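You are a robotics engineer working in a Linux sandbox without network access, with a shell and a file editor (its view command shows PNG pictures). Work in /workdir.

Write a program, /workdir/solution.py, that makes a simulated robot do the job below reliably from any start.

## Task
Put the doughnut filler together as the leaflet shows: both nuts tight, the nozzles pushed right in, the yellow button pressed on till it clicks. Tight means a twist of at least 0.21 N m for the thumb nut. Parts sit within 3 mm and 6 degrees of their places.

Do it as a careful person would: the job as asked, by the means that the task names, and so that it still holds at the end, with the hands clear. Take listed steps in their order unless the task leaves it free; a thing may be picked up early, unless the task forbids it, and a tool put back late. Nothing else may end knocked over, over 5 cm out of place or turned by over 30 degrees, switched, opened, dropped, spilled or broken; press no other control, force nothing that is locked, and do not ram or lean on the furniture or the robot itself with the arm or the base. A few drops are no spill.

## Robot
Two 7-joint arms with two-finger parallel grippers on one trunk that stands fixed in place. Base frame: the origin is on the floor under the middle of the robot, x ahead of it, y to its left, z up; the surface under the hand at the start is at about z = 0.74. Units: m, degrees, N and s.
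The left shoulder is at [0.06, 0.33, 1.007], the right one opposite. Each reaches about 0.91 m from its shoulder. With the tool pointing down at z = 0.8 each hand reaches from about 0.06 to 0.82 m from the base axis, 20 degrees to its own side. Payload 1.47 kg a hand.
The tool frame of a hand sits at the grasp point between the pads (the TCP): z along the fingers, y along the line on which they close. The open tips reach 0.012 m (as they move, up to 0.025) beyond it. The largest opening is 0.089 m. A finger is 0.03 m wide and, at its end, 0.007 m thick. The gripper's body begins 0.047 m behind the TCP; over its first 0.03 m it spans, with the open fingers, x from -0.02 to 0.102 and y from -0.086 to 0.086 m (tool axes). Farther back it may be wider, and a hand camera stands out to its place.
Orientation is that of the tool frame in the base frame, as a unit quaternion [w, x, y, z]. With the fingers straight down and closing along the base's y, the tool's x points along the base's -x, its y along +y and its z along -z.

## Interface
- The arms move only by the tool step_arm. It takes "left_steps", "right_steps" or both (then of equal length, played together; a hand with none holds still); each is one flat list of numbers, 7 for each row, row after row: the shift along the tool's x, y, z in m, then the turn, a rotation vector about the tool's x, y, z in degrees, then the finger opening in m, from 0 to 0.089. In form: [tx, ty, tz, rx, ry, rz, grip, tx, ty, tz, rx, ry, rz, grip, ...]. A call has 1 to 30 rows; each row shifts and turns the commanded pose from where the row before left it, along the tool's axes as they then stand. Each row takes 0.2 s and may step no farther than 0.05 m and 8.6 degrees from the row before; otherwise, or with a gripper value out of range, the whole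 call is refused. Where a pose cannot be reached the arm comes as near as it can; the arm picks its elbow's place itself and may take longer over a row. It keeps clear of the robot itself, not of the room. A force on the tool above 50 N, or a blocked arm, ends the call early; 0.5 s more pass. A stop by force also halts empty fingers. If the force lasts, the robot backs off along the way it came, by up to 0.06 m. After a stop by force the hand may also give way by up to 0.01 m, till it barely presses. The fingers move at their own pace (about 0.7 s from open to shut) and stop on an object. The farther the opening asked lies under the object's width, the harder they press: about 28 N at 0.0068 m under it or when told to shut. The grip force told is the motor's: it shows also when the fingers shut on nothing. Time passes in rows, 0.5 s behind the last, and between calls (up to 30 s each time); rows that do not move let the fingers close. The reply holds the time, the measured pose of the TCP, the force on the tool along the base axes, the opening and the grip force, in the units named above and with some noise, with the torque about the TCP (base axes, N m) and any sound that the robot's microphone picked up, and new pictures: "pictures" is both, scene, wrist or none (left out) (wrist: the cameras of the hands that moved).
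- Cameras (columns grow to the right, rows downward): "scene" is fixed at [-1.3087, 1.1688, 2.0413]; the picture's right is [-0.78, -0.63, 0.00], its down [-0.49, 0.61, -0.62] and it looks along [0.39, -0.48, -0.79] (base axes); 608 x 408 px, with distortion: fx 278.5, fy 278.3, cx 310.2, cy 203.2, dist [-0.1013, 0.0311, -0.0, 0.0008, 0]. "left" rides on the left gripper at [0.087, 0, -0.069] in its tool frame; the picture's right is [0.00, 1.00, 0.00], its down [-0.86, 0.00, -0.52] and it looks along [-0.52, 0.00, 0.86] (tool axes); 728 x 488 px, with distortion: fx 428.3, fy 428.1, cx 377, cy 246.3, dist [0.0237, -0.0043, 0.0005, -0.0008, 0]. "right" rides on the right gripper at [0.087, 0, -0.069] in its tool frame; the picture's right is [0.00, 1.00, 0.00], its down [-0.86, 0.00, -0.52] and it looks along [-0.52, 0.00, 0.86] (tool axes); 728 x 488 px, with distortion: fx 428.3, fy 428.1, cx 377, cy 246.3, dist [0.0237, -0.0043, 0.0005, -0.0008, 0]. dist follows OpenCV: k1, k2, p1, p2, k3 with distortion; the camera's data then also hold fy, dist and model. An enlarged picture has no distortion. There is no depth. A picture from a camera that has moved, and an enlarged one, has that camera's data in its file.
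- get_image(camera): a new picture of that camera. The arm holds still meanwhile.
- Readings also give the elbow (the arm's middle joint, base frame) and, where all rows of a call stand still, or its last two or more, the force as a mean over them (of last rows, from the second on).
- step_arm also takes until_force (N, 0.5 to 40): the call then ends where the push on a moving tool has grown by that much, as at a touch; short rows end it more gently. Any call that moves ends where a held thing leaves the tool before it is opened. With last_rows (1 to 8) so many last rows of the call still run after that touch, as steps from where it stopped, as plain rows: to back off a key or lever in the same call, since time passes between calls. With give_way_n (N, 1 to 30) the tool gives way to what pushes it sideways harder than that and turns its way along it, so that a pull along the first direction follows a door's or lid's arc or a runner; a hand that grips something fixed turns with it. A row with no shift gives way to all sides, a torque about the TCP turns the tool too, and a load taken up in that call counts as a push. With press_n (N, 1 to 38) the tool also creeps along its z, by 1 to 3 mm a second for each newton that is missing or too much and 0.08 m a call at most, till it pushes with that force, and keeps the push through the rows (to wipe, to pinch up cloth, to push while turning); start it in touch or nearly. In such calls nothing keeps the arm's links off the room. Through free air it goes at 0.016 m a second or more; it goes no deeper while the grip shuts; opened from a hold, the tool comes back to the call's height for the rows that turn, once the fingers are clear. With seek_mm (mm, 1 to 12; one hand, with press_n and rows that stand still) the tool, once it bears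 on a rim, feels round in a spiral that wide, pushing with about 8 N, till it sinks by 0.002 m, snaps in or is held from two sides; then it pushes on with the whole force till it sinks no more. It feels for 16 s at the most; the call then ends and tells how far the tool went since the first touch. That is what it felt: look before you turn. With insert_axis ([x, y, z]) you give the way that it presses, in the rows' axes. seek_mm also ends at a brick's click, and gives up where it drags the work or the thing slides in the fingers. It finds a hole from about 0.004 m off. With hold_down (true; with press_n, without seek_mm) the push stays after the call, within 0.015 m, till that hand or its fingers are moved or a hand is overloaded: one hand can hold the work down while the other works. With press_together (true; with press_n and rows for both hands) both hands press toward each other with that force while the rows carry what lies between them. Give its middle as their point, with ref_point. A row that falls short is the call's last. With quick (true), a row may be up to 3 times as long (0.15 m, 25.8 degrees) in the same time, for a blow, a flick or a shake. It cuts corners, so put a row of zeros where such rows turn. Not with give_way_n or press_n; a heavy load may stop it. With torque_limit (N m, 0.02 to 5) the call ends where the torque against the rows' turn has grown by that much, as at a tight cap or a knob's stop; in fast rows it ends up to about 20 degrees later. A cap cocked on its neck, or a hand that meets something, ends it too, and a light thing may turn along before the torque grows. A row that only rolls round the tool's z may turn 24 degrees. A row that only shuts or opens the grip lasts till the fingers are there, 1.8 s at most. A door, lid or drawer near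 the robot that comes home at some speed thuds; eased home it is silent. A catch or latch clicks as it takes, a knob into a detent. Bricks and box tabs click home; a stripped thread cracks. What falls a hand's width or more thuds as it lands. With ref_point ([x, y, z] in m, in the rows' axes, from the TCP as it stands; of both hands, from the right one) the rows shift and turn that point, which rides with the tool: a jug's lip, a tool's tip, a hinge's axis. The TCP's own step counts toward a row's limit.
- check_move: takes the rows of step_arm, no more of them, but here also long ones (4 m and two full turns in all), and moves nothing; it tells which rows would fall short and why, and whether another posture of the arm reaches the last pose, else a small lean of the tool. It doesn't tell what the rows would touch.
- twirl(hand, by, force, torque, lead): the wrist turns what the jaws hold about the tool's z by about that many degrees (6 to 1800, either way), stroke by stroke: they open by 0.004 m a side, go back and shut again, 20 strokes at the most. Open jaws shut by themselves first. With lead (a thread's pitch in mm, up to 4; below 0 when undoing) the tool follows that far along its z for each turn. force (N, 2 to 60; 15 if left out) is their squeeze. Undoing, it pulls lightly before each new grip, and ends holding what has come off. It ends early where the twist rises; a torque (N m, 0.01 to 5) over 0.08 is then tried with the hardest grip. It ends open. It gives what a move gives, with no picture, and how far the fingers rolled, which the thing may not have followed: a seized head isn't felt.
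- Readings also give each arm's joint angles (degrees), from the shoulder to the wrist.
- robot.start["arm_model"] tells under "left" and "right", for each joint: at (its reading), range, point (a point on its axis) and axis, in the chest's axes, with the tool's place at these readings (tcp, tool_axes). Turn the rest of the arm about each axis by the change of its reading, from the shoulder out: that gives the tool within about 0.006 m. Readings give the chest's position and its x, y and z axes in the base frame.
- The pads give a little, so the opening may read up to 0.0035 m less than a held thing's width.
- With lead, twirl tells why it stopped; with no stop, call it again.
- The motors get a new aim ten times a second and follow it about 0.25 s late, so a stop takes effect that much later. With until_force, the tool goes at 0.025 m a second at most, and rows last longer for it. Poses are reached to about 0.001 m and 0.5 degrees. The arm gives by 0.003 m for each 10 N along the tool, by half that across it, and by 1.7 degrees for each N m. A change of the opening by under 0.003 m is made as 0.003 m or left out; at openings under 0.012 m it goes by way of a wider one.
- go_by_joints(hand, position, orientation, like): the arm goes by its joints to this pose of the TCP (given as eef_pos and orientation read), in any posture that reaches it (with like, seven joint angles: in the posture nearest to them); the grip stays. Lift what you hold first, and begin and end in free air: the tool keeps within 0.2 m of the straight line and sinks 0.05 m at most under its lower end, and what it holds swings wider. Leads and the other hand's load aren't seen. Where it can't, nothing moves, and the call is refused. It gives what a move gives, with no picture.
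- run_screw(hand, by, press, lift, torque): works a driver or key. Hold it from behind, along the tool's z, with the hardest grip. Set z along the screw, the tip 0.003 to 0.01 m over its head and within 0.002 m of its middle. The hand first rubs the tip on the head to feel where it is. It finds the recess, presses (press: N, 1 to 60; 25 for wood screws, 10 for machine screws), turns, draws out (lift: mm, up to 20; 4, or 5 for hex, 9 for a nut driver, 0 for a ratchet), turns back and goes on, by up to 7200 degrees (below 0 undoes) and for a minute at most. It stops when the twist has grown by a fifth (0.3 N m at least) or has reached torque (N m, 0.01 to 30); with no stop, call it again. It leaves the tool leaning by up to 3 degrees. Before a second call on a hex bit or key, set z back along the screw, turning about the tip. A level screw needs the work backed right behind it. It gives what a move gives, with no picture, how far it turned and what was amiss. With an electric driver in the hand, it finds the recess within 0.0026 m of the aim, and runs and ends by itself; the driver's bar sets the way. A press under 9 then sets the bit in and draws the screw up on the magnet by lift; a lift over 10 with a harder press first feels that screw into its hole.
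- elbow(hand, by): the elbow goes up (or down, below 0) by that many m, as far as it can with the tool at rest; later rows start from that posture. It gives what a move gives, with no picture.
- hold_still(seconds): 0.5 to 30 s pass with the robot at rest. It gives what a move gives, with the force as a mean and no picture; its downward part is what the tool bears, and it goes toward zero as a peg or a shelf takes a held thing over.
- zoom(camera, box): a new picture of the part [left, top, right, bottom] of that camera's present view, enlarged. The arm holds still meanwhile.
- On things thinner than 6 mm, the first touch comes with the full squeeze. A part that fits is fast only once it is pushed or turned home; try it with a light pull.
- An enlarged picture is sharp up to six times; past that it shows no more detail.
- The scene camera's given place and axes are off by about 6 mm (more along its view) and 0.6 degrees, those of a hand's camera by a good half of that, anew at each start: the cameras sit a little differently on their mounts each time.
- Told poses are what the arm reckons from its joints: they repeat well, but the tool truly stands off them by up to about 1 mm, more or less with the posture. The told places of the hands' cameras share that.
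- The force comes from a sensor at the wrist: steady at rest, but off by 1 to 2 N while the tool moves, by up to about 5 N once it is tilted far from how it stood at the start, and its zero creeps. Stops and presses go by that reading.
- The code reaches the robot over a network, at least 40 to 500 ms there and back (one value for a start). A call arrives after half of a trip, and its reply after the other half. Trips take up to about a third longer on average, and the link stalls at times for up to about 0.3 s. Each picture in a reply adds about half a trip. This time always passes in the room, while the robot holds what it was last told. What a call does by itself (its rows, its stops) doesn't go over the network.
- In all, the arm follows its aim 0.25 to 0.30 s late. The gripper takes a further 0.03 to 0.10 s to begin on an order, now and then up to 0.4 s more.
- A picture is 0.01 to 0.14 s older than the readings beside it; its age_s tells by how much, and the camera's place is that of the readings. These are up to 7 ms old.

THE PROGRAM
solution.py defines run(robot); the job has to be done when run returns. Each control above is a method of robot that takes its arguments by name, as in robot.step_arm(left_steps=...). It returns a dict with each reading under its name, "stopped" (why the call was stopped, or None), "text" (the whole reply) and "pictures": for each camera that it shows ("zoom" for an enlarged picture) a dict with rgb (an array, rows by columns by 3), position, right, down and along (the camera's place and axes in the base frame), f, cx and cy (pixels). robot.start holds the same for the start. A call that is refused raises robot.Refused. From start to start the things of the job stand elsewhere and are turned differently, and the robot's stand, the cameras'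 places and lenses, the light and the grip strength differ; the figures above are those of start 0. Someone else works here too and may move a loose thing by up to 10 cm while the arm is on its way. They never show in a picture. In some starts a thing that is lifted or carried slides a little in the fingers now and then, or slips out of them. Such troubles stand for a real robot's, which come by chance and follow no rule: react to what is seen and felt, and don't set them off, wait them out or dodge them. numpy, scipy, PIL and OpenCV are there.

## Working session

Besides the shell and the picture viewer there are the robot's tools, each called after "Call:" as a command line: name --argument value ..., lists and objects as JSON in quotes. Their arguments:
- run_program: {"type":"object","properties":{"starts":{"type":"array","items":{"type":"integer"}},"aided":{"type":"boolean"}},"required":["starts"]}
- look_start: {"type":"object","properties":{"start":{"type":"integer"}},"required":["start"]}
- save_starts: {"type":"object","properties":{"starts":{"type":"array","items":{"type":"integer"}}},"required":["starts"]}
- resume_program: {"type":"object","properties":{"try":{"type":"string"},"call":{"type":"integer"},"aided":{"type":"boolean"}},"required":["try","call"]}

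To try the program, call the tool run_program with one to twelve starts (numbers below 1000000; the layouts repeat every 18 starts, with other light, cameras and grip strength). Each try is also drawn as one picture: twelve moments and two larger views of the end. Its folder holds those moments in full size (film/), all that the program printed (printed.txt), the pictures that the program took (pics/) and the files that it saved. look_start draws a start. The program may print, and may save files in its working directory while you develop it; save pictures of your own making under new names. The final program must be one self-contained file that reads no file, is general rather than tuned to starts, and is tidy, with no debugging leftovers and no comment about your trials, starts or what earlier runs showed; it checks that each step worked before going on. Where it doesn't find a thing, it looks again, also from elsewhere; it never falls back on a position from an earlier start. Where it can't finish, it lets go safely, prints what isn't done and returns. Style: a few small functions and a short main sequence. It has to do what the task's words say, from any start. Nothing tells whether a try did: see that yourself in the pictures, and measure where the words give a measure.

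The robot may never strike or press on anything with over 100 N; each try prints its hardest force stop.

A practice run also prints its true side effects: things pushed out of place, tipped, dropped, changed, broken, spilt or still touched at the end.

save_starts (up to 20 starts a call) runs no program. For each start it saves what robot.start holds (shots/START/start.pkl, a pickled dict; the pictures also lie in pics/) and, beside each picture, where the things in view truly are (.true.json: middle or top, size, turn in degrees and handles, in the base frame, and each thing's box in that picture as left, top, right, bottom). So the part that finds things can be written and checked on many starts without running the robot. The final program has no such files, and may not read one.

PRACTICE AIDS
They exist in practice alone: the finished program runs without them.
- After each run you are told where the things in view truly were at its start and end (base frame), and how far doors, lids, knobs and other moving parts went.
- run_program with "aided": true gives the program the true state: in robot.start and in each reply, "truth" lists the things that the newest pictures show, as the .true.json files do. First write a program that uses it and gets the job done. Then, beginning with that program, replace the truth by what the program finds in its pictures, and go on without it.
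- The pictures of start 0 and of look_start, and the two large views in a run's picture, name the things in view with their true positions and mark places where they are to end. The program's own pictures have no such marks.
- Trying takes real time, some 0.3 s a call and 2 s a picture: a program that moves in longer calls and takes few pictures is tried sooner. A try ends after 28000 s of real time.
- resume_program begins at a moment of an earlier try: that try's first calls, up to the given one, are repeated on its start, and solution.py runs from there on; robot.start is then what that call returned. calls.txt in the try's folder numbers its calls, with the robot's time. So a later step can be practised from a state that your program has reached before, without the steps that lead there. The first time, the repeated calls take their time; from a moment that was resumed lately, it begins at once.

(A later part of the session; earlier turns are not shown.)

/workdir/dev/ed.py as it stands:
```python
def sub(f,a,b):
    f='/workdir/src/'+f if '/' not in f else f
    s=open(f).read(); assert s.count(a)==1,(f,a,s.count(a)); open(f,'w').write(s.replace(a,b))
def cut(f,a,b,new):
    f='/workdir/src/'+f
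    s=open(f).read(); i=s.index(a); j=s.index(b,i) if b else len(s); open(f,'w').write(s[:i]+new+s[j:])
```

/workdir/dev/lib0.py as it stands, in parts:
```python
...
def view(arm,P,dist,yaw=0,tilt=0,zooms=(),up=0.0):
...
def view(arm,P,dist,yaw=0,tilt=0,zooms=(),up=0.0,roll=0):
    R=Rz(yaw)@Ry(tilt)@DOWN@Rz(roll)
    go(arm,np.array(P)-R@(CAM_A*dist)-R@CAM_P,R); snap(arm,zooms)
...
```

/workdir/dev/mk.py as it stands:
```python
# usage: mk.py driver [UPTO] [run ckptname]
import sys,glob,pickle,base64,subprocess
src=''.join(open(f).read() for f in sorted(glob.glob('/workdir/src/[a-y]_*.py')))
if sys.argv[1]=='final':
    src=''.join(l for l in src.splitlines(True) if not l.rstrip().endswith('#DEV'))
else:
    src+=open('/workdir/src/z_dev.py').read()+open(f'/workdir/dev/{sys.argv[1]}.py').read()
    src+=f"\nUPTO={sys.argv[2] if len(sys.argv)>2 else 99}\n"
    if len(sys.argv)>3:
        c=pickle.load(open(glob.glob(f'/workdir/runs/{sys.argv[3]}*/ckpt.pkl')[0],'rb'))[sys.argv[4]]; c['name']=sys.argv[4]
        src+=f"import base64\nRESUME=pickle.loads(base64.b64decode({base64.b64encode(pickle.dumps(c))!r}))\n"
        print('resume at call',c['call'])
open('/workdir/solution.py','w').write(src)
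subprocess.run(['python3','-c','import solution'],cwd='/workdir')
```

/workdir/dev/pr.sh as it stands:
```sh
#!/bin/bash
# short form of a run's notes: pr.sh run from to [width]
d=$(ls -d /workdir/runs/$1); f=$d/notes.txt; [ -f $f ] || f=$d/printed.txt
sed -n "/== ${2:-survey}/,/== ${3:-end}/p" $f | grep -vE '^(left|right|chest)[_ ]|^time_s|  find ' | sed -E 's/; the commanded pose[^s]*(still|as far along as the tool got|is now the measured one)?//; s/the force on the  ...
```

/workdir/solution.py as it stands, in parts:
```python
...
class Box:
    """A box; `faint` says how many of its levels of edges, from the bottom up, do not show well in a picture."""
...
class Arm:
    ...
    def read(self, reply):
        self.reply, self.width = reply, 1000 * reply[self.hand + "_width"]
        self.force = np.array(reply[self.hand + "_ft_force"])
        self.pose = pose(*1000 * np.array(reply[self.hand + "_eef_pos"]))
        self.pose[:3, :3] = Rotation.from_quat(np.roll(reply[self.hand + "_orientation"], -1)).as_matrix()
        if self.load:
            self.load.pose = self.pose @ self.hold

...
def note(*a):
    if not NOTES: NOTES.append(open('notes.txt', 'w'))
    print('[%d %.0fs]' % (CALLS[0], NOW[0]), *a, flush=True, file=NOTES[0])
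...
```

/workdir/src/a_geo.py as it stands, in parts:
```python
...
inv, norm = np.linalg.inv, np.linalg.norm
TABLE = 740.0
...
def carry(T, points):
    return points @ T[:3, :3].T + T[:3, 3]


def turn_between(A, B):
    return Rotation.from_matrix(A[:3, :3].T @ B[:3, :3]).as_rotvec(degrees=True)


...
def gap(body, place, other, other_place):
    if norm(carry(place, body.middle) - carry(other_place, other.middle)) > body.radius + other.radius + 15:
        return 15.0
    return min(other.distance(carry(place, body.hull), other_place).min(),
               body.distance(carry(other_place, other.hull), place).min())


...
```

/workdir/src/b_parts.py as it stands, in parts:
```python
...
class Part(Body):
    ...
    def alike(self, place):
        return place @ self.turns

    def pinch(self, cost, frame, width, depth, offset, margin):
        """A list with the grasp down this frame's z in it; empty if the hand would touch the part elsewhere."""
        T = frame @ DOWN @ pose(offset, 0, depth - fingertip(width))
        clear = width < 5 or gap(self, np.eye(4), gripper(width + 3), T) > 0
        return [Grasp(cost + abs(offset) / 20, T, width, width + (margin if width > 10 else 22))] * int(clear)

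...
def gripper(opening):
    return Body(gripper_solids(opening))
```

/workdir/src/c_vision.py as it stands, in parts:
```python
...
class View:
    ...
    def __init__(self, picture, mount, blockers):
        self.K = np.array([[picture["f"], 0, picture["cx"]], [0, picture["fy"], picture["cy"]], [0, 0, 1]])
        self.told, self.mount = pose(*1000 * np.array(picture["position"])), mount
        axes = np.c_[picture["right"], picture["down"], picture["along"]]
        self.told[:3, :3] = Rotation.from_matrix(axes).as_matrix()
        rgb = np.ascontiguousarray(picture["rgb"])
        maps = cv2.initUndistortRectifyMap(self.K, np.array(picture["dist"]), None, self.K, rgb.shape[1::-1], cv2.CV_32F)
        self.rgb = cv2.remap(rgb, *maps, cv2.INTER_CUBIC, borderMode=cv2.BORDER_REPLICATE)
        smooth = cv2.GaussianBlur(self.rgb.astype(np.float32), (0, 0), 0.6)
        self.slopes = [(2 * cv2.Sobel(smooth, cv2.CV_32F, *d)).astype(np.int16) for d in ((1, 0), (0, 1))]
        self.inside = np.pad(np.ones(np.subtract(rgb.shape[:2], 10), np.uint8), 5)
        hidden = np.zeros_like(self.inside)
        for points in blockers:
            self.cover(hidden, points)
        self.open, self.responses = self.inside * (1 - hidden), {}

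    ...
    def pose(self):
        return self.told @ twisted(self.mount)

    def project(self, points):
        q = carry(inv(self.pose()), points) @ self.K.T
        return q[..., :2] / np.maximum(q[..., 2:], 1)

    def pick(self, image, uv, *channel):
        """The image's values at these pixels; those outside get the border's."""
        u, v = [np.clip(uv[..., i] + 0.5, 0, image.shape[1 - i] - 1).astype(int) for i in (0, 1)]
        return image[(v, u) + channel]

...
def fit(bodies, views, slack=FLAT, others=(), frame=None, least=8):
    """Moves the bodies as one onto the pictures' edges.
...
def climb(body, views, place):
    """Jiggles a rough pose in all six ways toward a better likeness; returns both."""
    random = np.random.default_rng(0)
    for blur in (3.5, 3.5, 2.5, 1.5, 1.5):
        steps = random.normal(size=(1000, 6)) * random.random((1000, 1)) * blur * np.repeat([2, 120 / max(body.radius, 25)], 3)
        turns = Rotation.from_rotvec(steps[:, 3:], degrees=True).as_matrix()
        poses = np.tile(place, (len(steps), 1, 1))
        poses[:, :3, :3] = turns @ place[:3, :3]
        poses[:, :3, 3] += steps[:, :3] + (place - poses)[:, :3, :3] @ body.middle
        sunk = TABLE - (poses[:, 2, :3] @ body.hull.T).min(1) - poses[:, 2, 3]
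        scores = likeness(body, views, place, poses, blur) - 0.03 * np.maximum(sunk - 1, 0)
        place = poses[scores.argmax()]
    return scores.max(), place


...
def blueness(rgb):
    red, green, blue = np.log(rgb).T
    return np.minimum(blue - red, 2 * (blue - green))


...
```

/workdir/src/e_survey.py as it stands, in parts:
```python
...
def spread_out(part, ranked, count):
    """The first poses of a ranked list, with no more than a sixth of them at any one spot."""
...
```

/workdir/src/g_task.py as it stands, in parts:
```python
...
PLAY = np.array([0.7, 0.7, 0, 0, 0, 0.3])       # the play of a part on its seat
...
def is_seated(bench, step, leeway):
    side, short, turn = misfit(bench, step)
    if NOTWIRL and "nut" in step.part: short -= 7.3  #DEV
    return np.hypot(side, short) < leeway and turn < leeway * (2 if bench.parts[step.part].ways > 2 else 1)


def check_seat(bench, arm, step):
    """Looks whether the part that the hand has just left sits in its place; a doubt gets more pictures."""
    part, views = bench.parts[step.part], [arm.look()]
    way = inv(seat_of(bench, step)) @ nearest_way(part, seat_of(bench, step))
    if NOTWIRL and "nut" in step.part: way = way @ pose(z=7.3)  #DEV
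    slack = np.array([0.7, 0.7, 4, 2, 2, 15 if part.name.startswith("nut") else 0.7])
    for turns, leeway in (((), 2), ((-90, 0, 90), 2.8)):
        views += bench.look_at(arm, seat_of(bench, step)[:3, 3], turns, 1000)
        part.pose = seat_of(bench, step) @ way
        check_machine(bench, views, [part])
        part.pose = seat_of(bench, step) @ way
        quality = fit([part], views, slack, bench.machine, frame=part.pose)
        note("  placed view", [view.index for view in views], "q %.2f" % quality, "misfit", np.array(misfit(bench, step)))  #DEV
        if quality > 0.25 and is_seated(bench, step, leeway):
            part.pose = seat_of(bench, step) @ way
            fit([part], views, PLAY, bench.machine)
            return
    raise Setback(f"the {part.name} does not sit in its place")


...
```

```bash
cd /workdir; dev/pr.sh 030_start208 "nut 1" end 260 | grep -E "==|TRUTH|twirled|placed|SETB|lowered|searched"
```

```text
[214 0s] == nut 1 14:36:03 cpu 1
[218 498s] TRUTH [(' block', [676, -2, 821], -78.0, 0, [0.8, 0.842]), ('gasket', [675, -2, 843], -78.0, 0, [0.842, 0.845]), (' plate', [676, -2, 857], -78.0, 0, [0.845, 0.869])]
[222 504s] TRUTH [(' block', [676, -2, 821], -78.0, 0, [0.8, 0.842]), ('gasket', [675, -2, 843], -78.0, 0, [0.842, 0.845]), (' plate', [676, -2, 857], -78.0, 0, [0.845, 0.869])]
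[226 512s] TRUTH [(' block', [676, -2, 821], -78.0, 0, [0.8, 0.842]), ('gasket', [675, -2, 843], -78.0, 0, [0.842, 0.845]), (' plate', [676, -2, 857], -78.0, 0, [0.845, 0.869])]
[228 516s] lowered True short 0.0 off [-0.38 -0.28 -0.1 -0.17 -0. -0.01] [-0.1 -0.1 0.2] [-0.03, -0.08, 0.02] 
[235 532s] TRUTH [(' block', [675, -2, 821], -78.0, 0, [0.8, 0.842]), ('gasket', [675, -2, 843], -78.0, 0, [0.842, 0.845]), (' plate', [675, -2, 857], -78.0, 0, [0.845, 0.869])]
[239 578s] twirled fingers rolled: 720.0 | strokes: 5 at [ 0.8 0.8 -2. ] 42.1 [-0.2 0. 0.1]
[241 628s] twirled fingers rolled: 720.0 | strokes: 5 at [ 0.3 0.4 -5.2] 42.1 [ 0.1 0. -0.2]
[244 631s] TRUTH [(' block', [675, -2, 821], -78.0, 0, [0.8, 0.842]), ('gasket', [675, -2, 843], -78.0, 0, [0.842, 0.845]), (' plate', [675, -2, 857], -78.0, 0, [0.845, 0.869])]
[244 631s] placed view [4] q 0.54 misfit [ 0.67 -0.34 0.74]
[244 631s] == nut 2 14:44:34 cpu 5
[249 644s] TRUTH [(' block', [675, -2, 821], -78.0, 0, [0.8, 0.842]), ('gasket', [675, -2, 843], -78.0, 0, [0.842, 0.845]), (' plate', [675, -2, 857], -78.0, 0, [0.845, 0.869])]
[253 650s] TRUTH [(' block', [675, -2, 821], -78.0, 0, [0.8, 0.842]), ('gasket', [675, -2, 843], -78.0, 0, [0.842, 0.845]), (' plate', [675, -2, 857], -78.0, 0, [0.845, 0.869])]
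[257 658s] TRUTH [(' block', [675, -2, 821], -78.0, 0, [0.8, 0.842]), ('gasket', [675, -2, 843], -78.0, 0, [0.842, 0.845]), (' plate', [675, -2, 857], -78.0, 0, [0.845, 0.869])]
[259 662s] lowered True short 0.0 off [-0.12 -0.55 0. -0.19 -0.07 0.1 ] [0.4 0.5 0.8] [-0.1, 0.06, 0.02] 
[260 703s] twirled fingers rolled: 720.0 | strokes: 5 at [-0.3 -0.1 -2. ] 42.1 [-0.1 0.1 -0.5]
[262 752s] twirled fingers rolled: 720.0 | strokes: 5 at [ 0.1 -0.8 -4.1] 42.1 [-0.5 -0.1 -0.4]
[264 802s] twirled fingers rolled: 720.0 | strokes: 5 at [-0.1 0.2 -6.6] 42.1 [-0.6 -0.1 -0.8]
[266 815s] twirled fingers rolled: 10.0 | strokes: 2 | stopped: the twist at the wrist rose to the torque asked for at [ 0. 0.2 -7.4] 42.1 [-0.2 0.1 -0.5]
[268 818s] TRUTH [(' block', [675, -2, 821], -78.0, 0, [0.8, 0.842]), ('gasket', [675, -2, 843], -78.0, 0, [0.842, 0.845]), (' plate', [675, -2, 857], -78.0, 0, [0.845, 0.869])]
[268 818s] placed view [8] q 0.54 misfit [ 0.33 -0.51 0.93]
[268 818s] == nut 1b 14:56:56 cpu 10
[273 834s] TRUTH [(' block', [675, -2, 821], -78.0, 0, [0.8, 0.842]), ('gasket', [675, -2, 843], -78.0, 0, [0.842, 0.845]), (' plate', [675, -2, 857], -78.0, 0, [0.845, 0.869])]
[277 880s] twirled fingers rolled: 720.0 | strokes: 5 at [ 0.6 0.2 -2.3] 42.1 [-0.4 0.1 0.2]
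[279 893s] twirled fingers rolled: 1.0 | strokes: 2 | stopped: the twist at the wrist rose to the torque asked for at [-0.2 -0.1 -2.3] 42.1 [-0.9 0. 0.2]
[281 895s] TRUTH [(' block', [675, -2, 821], -78.0, 0, [0.8, 0.842]), ('gasket', [675, -2, 843], -78.0, 0, [0.842, 0.845]), (' plate', [675, -2, 857], -78.0, 0, [0.845, 0.869])]
[281 895s] placed view [10] q 0.51 misfit [ 0.52 -0.46 1.1 ]
[282 896s] == end 15:00:20 cpu 11
```

```bash
cd /workdir; python3 dev/mk.py final; cat > dev/lint.py <<'E'
import ast,re
src=open('/workdir/solution.py').read(); tree=ast.parse(src)
loads={n.id for n in ast.walk(tree) if isinstance(n,ast.Name) and isinstance(n.ctx,ast.Load)}|{n.attr for n in ast.walk(tree) if isinstance(n,ast.Attribute) and isinstance(n.ctx,ast.Load)}
import builtins
defined=set(dir(builtins))
for n in ast.walk(tree):
    if isinstance(n,(ast.FunctionDef,ast.ClassDef)):
        defined.add(n.name)
        if n.name not in loads and not n.name.startswith('__'): print('unused def',n.name)
    if isinstance(n,ast.Name) and isinstance(n.ctx,ast.Store):
        defined.add(n.id)
        if n.id not in loads and n.id!='_': print('unused name',n.id,n.lineno)
    if isinstance(n,ast.Attribute) and isinstance(n.ctx,ast.Store) and n.attr not in loads: print('unused attr',n.attr,n.lineno)
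    if isinstance(n,ast.arg): defined.add(n.arg)
    if isinstance(n,(ast.Import,ast.ImportFrom)):
        for a in n.names:
            defined.add(a.asname or a.name)
            if (a.asname or a.name) not in loads: print('unused import',a.name)
    if isinstance(n,ast.FunctionDef):
        L={m.id for m in ast.walk(n) if isinstance(m,ast.Name) and isinstance(m.ctx,ast.Load)}
        S={m.id for m in ast.walk(n) if isinstance(m,ast.Name) and isinstance(m.ctx,ast.Store)}|{a.arg for a in n.args.args}
        if S-L-{'_','self'}: print('unused local',n.name,S-L-{'_','self'})
print('undefined',{n.id for n in ast.walk(tree) if isinstance(n,ast.Name) and isinstance(n.ctx,ast.Load)}-defined)
print('lines',len(src.splitlines()),'long',[(i+1,len(l)) for i,l in enumerate(src.splitlines()) if len(l)>125])
print('longest functions',sorted([(n.end_lineno-n.lineno,n.name) for n in ast.walk(tree) if isinstance(n,ast.FunctionDef)])[-6:])
print([l.strip() for l in src.splitlines() if re.search(r'DEV|note\(|open\(|pickle|print\(',l)])
E
python3 dev/lint.py; sed -n '/^def pick_up/,/^def release/p;/^def check_hold/,/^def press/p;/^def screw_down/,/^def push_in/p' solution.py
```

```text
unused local line_up {'quality'}
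unused def run
undefined {'setback', 'refusal'}
lines 1774 long [(268, 134), (300, 128), (314, 135), (618, 127), (646, 126), (649, 129), (1248, 126)]
longest functions [(22, 'calibrate'), (22, 'find'), (23, 'blue_boards'), (23, 'peck'), (27, 'posture'), (42, 'make_parts')]
['print("The button was pressed as hard as the hand can, but no click was heard.")', 'print(f"{part.name}: {setback}")', 'print(f"Not finished: {setback}. Still to be fitted: {\', \'.join({step.part: None for step in to_do})}.")']
def pick_up(bench, part, plan):
    arm, clearness = plan.arm, take(bench, part, plan)
    view = arm.look().unmasked()
    fit([part], [view], SIDEWAYS, frame=arm.pose)
    arm.hold = inv(arm.pose) @ part.pose
    quality = fit([part], [view], SLIDING / 2, frame=arm.pose)
    if part.ways <= 2 and quality < 0.55 * clearness and part not in bench.found:
        raise Setback(f"the {part.name} has moved between the fingers")
    arm.seen, arm.origin = inv(arm.pose) @ part.pose, arm.pose @ arm.hold
    arm.go(shifted(arm.aim, 30 * UP), 10)


def release(arm, back=HOVER):
def check_hold(bench, arm, view):
    """Allows for the held part having slid in the fingers."""
    part, view = arm.load, view.unmasked()
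    part.pose = arm.pose @ arm.seen
    unmoved = fit([part], [view], np.full(6, 0.02), frame=arm.pose)
    quality = fit([part], [view], SLIDING, frame=arm.pose)
    lost = quality < (0.26 if part.radius > 50 else 0.13)
    if lost or unmoved < 0.2:
        near, far = (quality, part.pose), search_fingers(part, view, arm.pose)
        quality, part.pose = far if lost or far[0] > max(quality + 0.2, 0.5) else near
    if lost and quality < 0.35 and part not in bench.found:
        raise Setback(f"the {part.name} has shifted in the fingers")
    seen = inv(arm.pose) @ part.pose
    slid = norm(carry(seen, part.hull) - carry(arm.seen, part.hull), axis=1).max()
    if quality > max(unmoved + 0.15, 0.3) and slid > 1.5:
        arm.hold, arm.seen = seen @ inv(arm.seen) @ arm.hold, seen
    part.pose = arm.pose @ arm.hold


def check_machine(bench, views, others=()):
    """Corrects the filler's place by these pictures, if they show enough of it."""
    known = [body.pose for body in bench.machine]
    for body in bench.machine:
        body.pose = shifted(body.pose, (TABLE - known[0][2, 3]) * UP)
    quality = fit(bench.machine, views, CLOSE, others, least=60)
    if quality < 0.22:
        for body, place in zip(bench.machine, known):
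            body.pose = place
        if bench.machine[0] not in bench.found:
            raise Setback("the filler is not where it was")


def line_up(bench, arm, step, way):
    """Brings the held part before its seat and looks at both; returns the tool pose that seats it."""
    def home():
        return shifted(seat_of(bench, step) @ way @ inv(arm.hold), (TABLE - bench.machine[0].pose[2, 3]) * UP)

    bench.carry_over(arm, shifted(home(), approach_of(bench, step)))
    views = []
    for _ in range(2):
        views.append(arm.look())
        check_machine(bench, views)
        if bench.parts[step.host] is not bench.machine[0]:
            quality = fit([bench.parts[step.host]], views, PLAY, bench.machine, least=30)
        check_hold(bench, arm, views[-1])
        over = shifted(home(), approach_of(bench, step))
        if arm.off(over) < 5:
            break
        arm.go(over, 5, until_force=10)
    return home()


def press(arm, axis, force, rows=np.zeros((10, 6)), **options):
def screw_down(bench, step, arm):
    """Turns a nut that sits on its stud down to its place, or on till it is tight."""
    if arm and arm.pose[2, 2] > -0.999:
        release(arm)
    if not (arm and arm.load):
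        arm = hold_entered(bench, step)
    nut, arm.load, rolled = arm.load, None, 0
    start, left = arm.pose[:3, 3], np.clip(misfit(bench, step)[1], 0, step.left)
    arm.opening = arm.grasp.opening - 5
    while rolled < (3600 if step.fastening == "tighten" else 360 * left / PITCH):
        stopped = arm.call("twirl", hand=arm.hand, by=720, force=20, torque=TIGHT, lead=PITCH)
        rolled += abs(arm.reply["fingers rolled"])
        arm.opening = arm.width
        if stopped:
            break
        yaw = np.degrees(np.arctan2(-arm.pose[0, 1], arm.pose[1, 1]))
        arm.go(pose(*start - UP * min(left, rolled * PITCH / 360), yaw) @ DOWN, 2)
    if step.fastening == "tighten" and "torque" not in (stopped or ""):
        raise Setback(f"the {nut.name} did not get tight ({stopped})")
    return arm


def push_in(bench, step, arm):
```

```bash
cd /workdir; for n in 268 300 314 618 646 649 1248; do sed -n ${n}p solution.py; done; awk 'length>120' solution.py | wc -l
```

```text
           for length, width, x, y in ((120, 1.2, 0, 27.4), (1.2, 56, 59.4, 0)) for side in (-1, 1)] + [Box(116, 52, 0, 3.5, faint=3)]
        Part("plunger", plunger, 15.2, [(0, 0, 72), (0, 0, 55)], (12, 5), [(15.2, pose(z=z)) for z in (35, 12)], tilts=(0, 90)),
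    sockets = [Cone(radius, BOARD_TOP, at=pose(x, y)) for radius, x, y in ((9, -90, -50), (9, -15, -50), (8.5, 30, 10), (14, 70, 105))]
        steps = random.normal(size=(1000, 6)) * random.random((1000, 1)) * blur * np.repeat([2, 120 / max(body.radius, 25)], 3)
        cast = np.median(np.vstack([other.rgb[other.open > 0][::50] for other in views if other.mount is view.mount]), axis=0)
        votes += view.pick(view.open, uv) * np.where((blueness(colour) > 0.08) & (blueness(colour / (cast + 8)) > 0.18), 1, -0.5)
    spares = sorted(part.spare_grasps, key=lambda grasp: grasp.cost + 3 * (part.alike(part.pose) @ grasp.pose)[:, 2, 2].min())
16
```

```bash
cd /workdir; export OMP_NUM_THREADS=1; cat > /tmp/e.py <<'E'
exec(open('/workdir/dev/ed.py').read())
sub('b_parts.py',''' for side in (-1, 1)] + [Box(116, 52, 0, 3.5, faint=3)]
''',''' for side in (-1, 1)]
    pan.append(Box(116, 52, 0, 3.5, faint=3))
''')
sub('b_parts.py','''for z in (35, 12)], tilts=(0, 90)),''','''for z in (35, 12)],
             tilts=(0, 90)),''')
sub('b_parts.py','''at=pose(x, y)) for radius, x, y in ((9''','''at=pose(x, y))
               for radius, x, y in ((9''')
sub('c_vision.py','''    random = np.random.default_rng(0)
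    for blur in (3.5''','''    random, scale = np.random.default_rng(0), np.repeat([2, 120 / max(body.radius, 25)], 3)
    for blur in (3.5''')
sub('c_vision.py',''' * blur * np.repeat([2, 120 / max(body.radius, 25)], 3)''',''' * blur * scale''')
sub('c_vision.py','''        cast = np.median(np.vstack([other.rgb[other.open > 0][::50] for other in views if other.mount is view.mount]), axis=0)
        uv = view.project(points)
''','''        pixels = np.vstack([other.rgb[other.open > 0][::50] for other in views if other.mount is view.mount])
        cast, uv = np.median(pixels, axis=0) + 8, view.project(points)
''')
sub('c_vision.py','''        votes += view.pick(view.open, uv) * np.where((blueness(colour) > 0.08) & (blueness(colour / (cast + 8)) > 0.18), 1, -0.5)
''','''        is_blue = (blueness(colour) > 0.08) & (blueness(colour / cast) > 0.18)
        votes += view.pick(view.open, uv) * np.where(is_blue, 1, -0.5)
''')
sub('g_task.py','''            quality = fit([bench.parts[step.host]], views, PLAY, bench.machine, least=30)
            note("  host q %.2f" % quality, "moved",''','''            fit([bench.parts[step.host]], views, PLAY, bench.machine, least=30)
            note("  host moved",''')
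sub('g_task.py','''    if NOTWIRL and "nut" in step.part: short -= 7.3  #DEV
''','''    if step.fastening == "run down":
        short = max(short, 0)
    if NOTWIRL and "nut" in step.part: short -= step.left  #DEV
''')
sub('g_task.py','way = way @ pose(z=7.3)  #DEV','way = way @ pose(z=step.left)  #DEV')
E
python3 /tmp/e.py; python3 dev/mk.py final; awk 'length>120' solution.py
```

```text
    return min([carry(place, body.hull)[:, 2].min() - TABLE] + [gap(body, place, other, other.pose) for other in others])
            found += self.pinch((12 - depth + 2 * rank) / 20, frame @ pose(0, 0, 0, flip, lean), width, depth, offset, 10)
        *(Part(f"nut {n}", nut, 28.5, [(0, 0, 23)], (4.5, 9), stub(16.4, 7, 29.8), tilts=(0, 71, 90, 180)) for n in (1, 2)),
        maps = cv2.initUndistortRectifyMap(self.K, np.array(picture["dist"]), None, self.K, rgb.shape[1::-1], cv2.CV_32F)
        guesses = sorted((climb(part, views, place) for place in spread_out(part, guesses, 30)), key=lambda item: -item[0])
        if sum(norm((carry(place, part.middle) - carry(other, part.middle))[:2]) < 15 for other in chosen) <= count // 6:
    return any(other is arm and norm((U - T)[:3, 3]) < 25 and norm(turn_between(U, T)) < 25 for other, U in bench.shunned)
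    points = carry(grasp.pose, gripper(grasp.width).hull[::5]) @ ways[:, :3, :3].transpose(0, 2, 1) + ways[:, None, :3, 3]
        if all(turn[1] @ grasp.pose[:3, 2] * arm.side < -0.6 and turn[2] @ grasp.pose[:3, 2] < 0.1 for arm, grasp in grasps):
    spares = sorted(part.spare_grasps, key=lambda grasp: grasp.cost + 3 * (part.alike(part.pose) @ grasp.pose)[:, 2, 2].min())
```

```bash
cd /workdir; export OMP_NUM_THREADS=1; cat > /tmp/e.py <<'E'
exec(open('/workdir/dev/ed.py').read())
sub('a_geo.py','''    return min([carry(place, body.hull)[:, 2].min() - TABLE] + [gap(body, place, other, other.pose) for other in others])''',
'''    height = carry(place, body.hull)[:, 2].min() - TABLE
    return min([height] + [gap(body, place, other, other.pose) for other in others])''')
sub('b_parts.py','''            found += self.pinch((12 - depth + 2 * rank) / 20, frame @''','''            cost = (12 - depth + 2 * rank) / 20
            found += self.pinch(cost, frame @''')
sub('b_parts.py','''tilts=(0, 71, 90, 180)) for n in (1, 2)),''','''tilts=(0, 71, 90, 180))
          for n in (1, 2)),''')
sub('c_vision.py','''        rgb = np.ascontiguousarray(picture["rgb"])
        maps = cv2.initUndistortRectifyMap(self.K, np.array(picture["dist"]), None,''','''        rgb, distortion = np.ascontiguousarray(picture["rgb"]), np.array(picture["dist"])
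        maps = cv2.initUndistortRectifyMap(self.K, distortion, None,''')
sub('e_survey.py','''        guesses = sorted((climb(part, views, place) for place in spread_out(part, guesses, 30)), key=lambda item: -item[0])
''','''        guesses = [climb(part, views, place) for place in spread_out(part, guesses, 30)]
        guesses.sort(key=lambda item: -item[0])
''')
sub('e_survey.py','''        if sum(norm((carry(place, part.middle) - carry(other, part.middle))[:2]) < 15 for other in chosen) <= count // 6:''',
'''        if sum(norm(carry(place - other, part.middle)[:2]) < 15 for other in chosen) <= count // 6:''')
sub('f_plan.py','''norm(turn_between(U, T)) < 25 for other, U in bench.shunned)''','''norm(turn_between(U, T)) < 25
               for other, U in bench.shunned)''')
sub('f_plan.py','''    points = carry(grasp.pose, gripper(grasp.width).hull[::5]) @ ways[:, :3, :3]''','''    hand = carry(grasp.pose, gripper(grasp.width).hull[::5])
    points = hand @ ways[:, :3, :3]''')
sub('f_plan.py','''grasp.pose[:3, 2] < 0.1 for arm, grasp in grasps):''','''grasp.pose[:3, 2] < 0.1
               for arm, grasp in grasps):''')
sub('f_plan.py','''    spares = sorted(part.spare_grasps, key=lambda grasp: grasp.cost + 3 * (part.alike(part.pose) @ grasp.pose)[:, 2, 2].min())''',
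'''    ways = part.alike(part.pose)
    spares = sorted(part.spare_grasps, key=lambda grasp: grasp.cost + 3 * (ways @ grasp.pose)[:, 2, 2].min())''')
E
python3 /tmp/e.py; python3 dev/mk.py final; awk 'length>120' solution.py; python3 dev/lint.py; (python3 dev/mock.py 14 15 16 17 0 1 2>&1 | grep -v "^pull" | tail -20 > /tmp/m1.txt &); python3 dev/mock.py 2 3 4 5 6 7 2>&1 | grep -v "^pull" | tail -20; sleep 20; cat /tmp/m1.txt
```

```text
unused def run
undefined {'setback', 'refusal'}
lines 1788 long []
longest functions [(22, 'calibrate'), (22, 'find'), (23, 'peck'), (24, 'blue_boards'), (27, 'posture'), (45, 'make_parts')]
['print("The button was pressed as hard as the hand can, but no click was heard.")', 'print(f"{part.name}: {setback}")', 'print(f"Not finished: {setback}. Still to be fitted: {\', \'.join({step.part: None for step in to_do})}.")']
layout 2 sim 954 calls 279 cpu 35
layout 3 sim 923 calls 276 cpu 14
layout 4 sim 943 calls 288 cpu 31
layout 5 sim 999 calls 308 cpu 148
layout 6 sim 966 calls 281 cpu 11
  carry by joints
layout 7 sim 984 calls 299 cpu 98
layout 14 sim 949 calls 278 cpu 10
layout 15 sim 940 calls 276 cpu 10
layout 16 sim 933 calls 277 cpu 12
layout 17 sim 926 calls 272 cpu 23
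layout 0 sim 943 calls 278 cpu 29
layout 1 sim 934 calls 275 cpu 12
```

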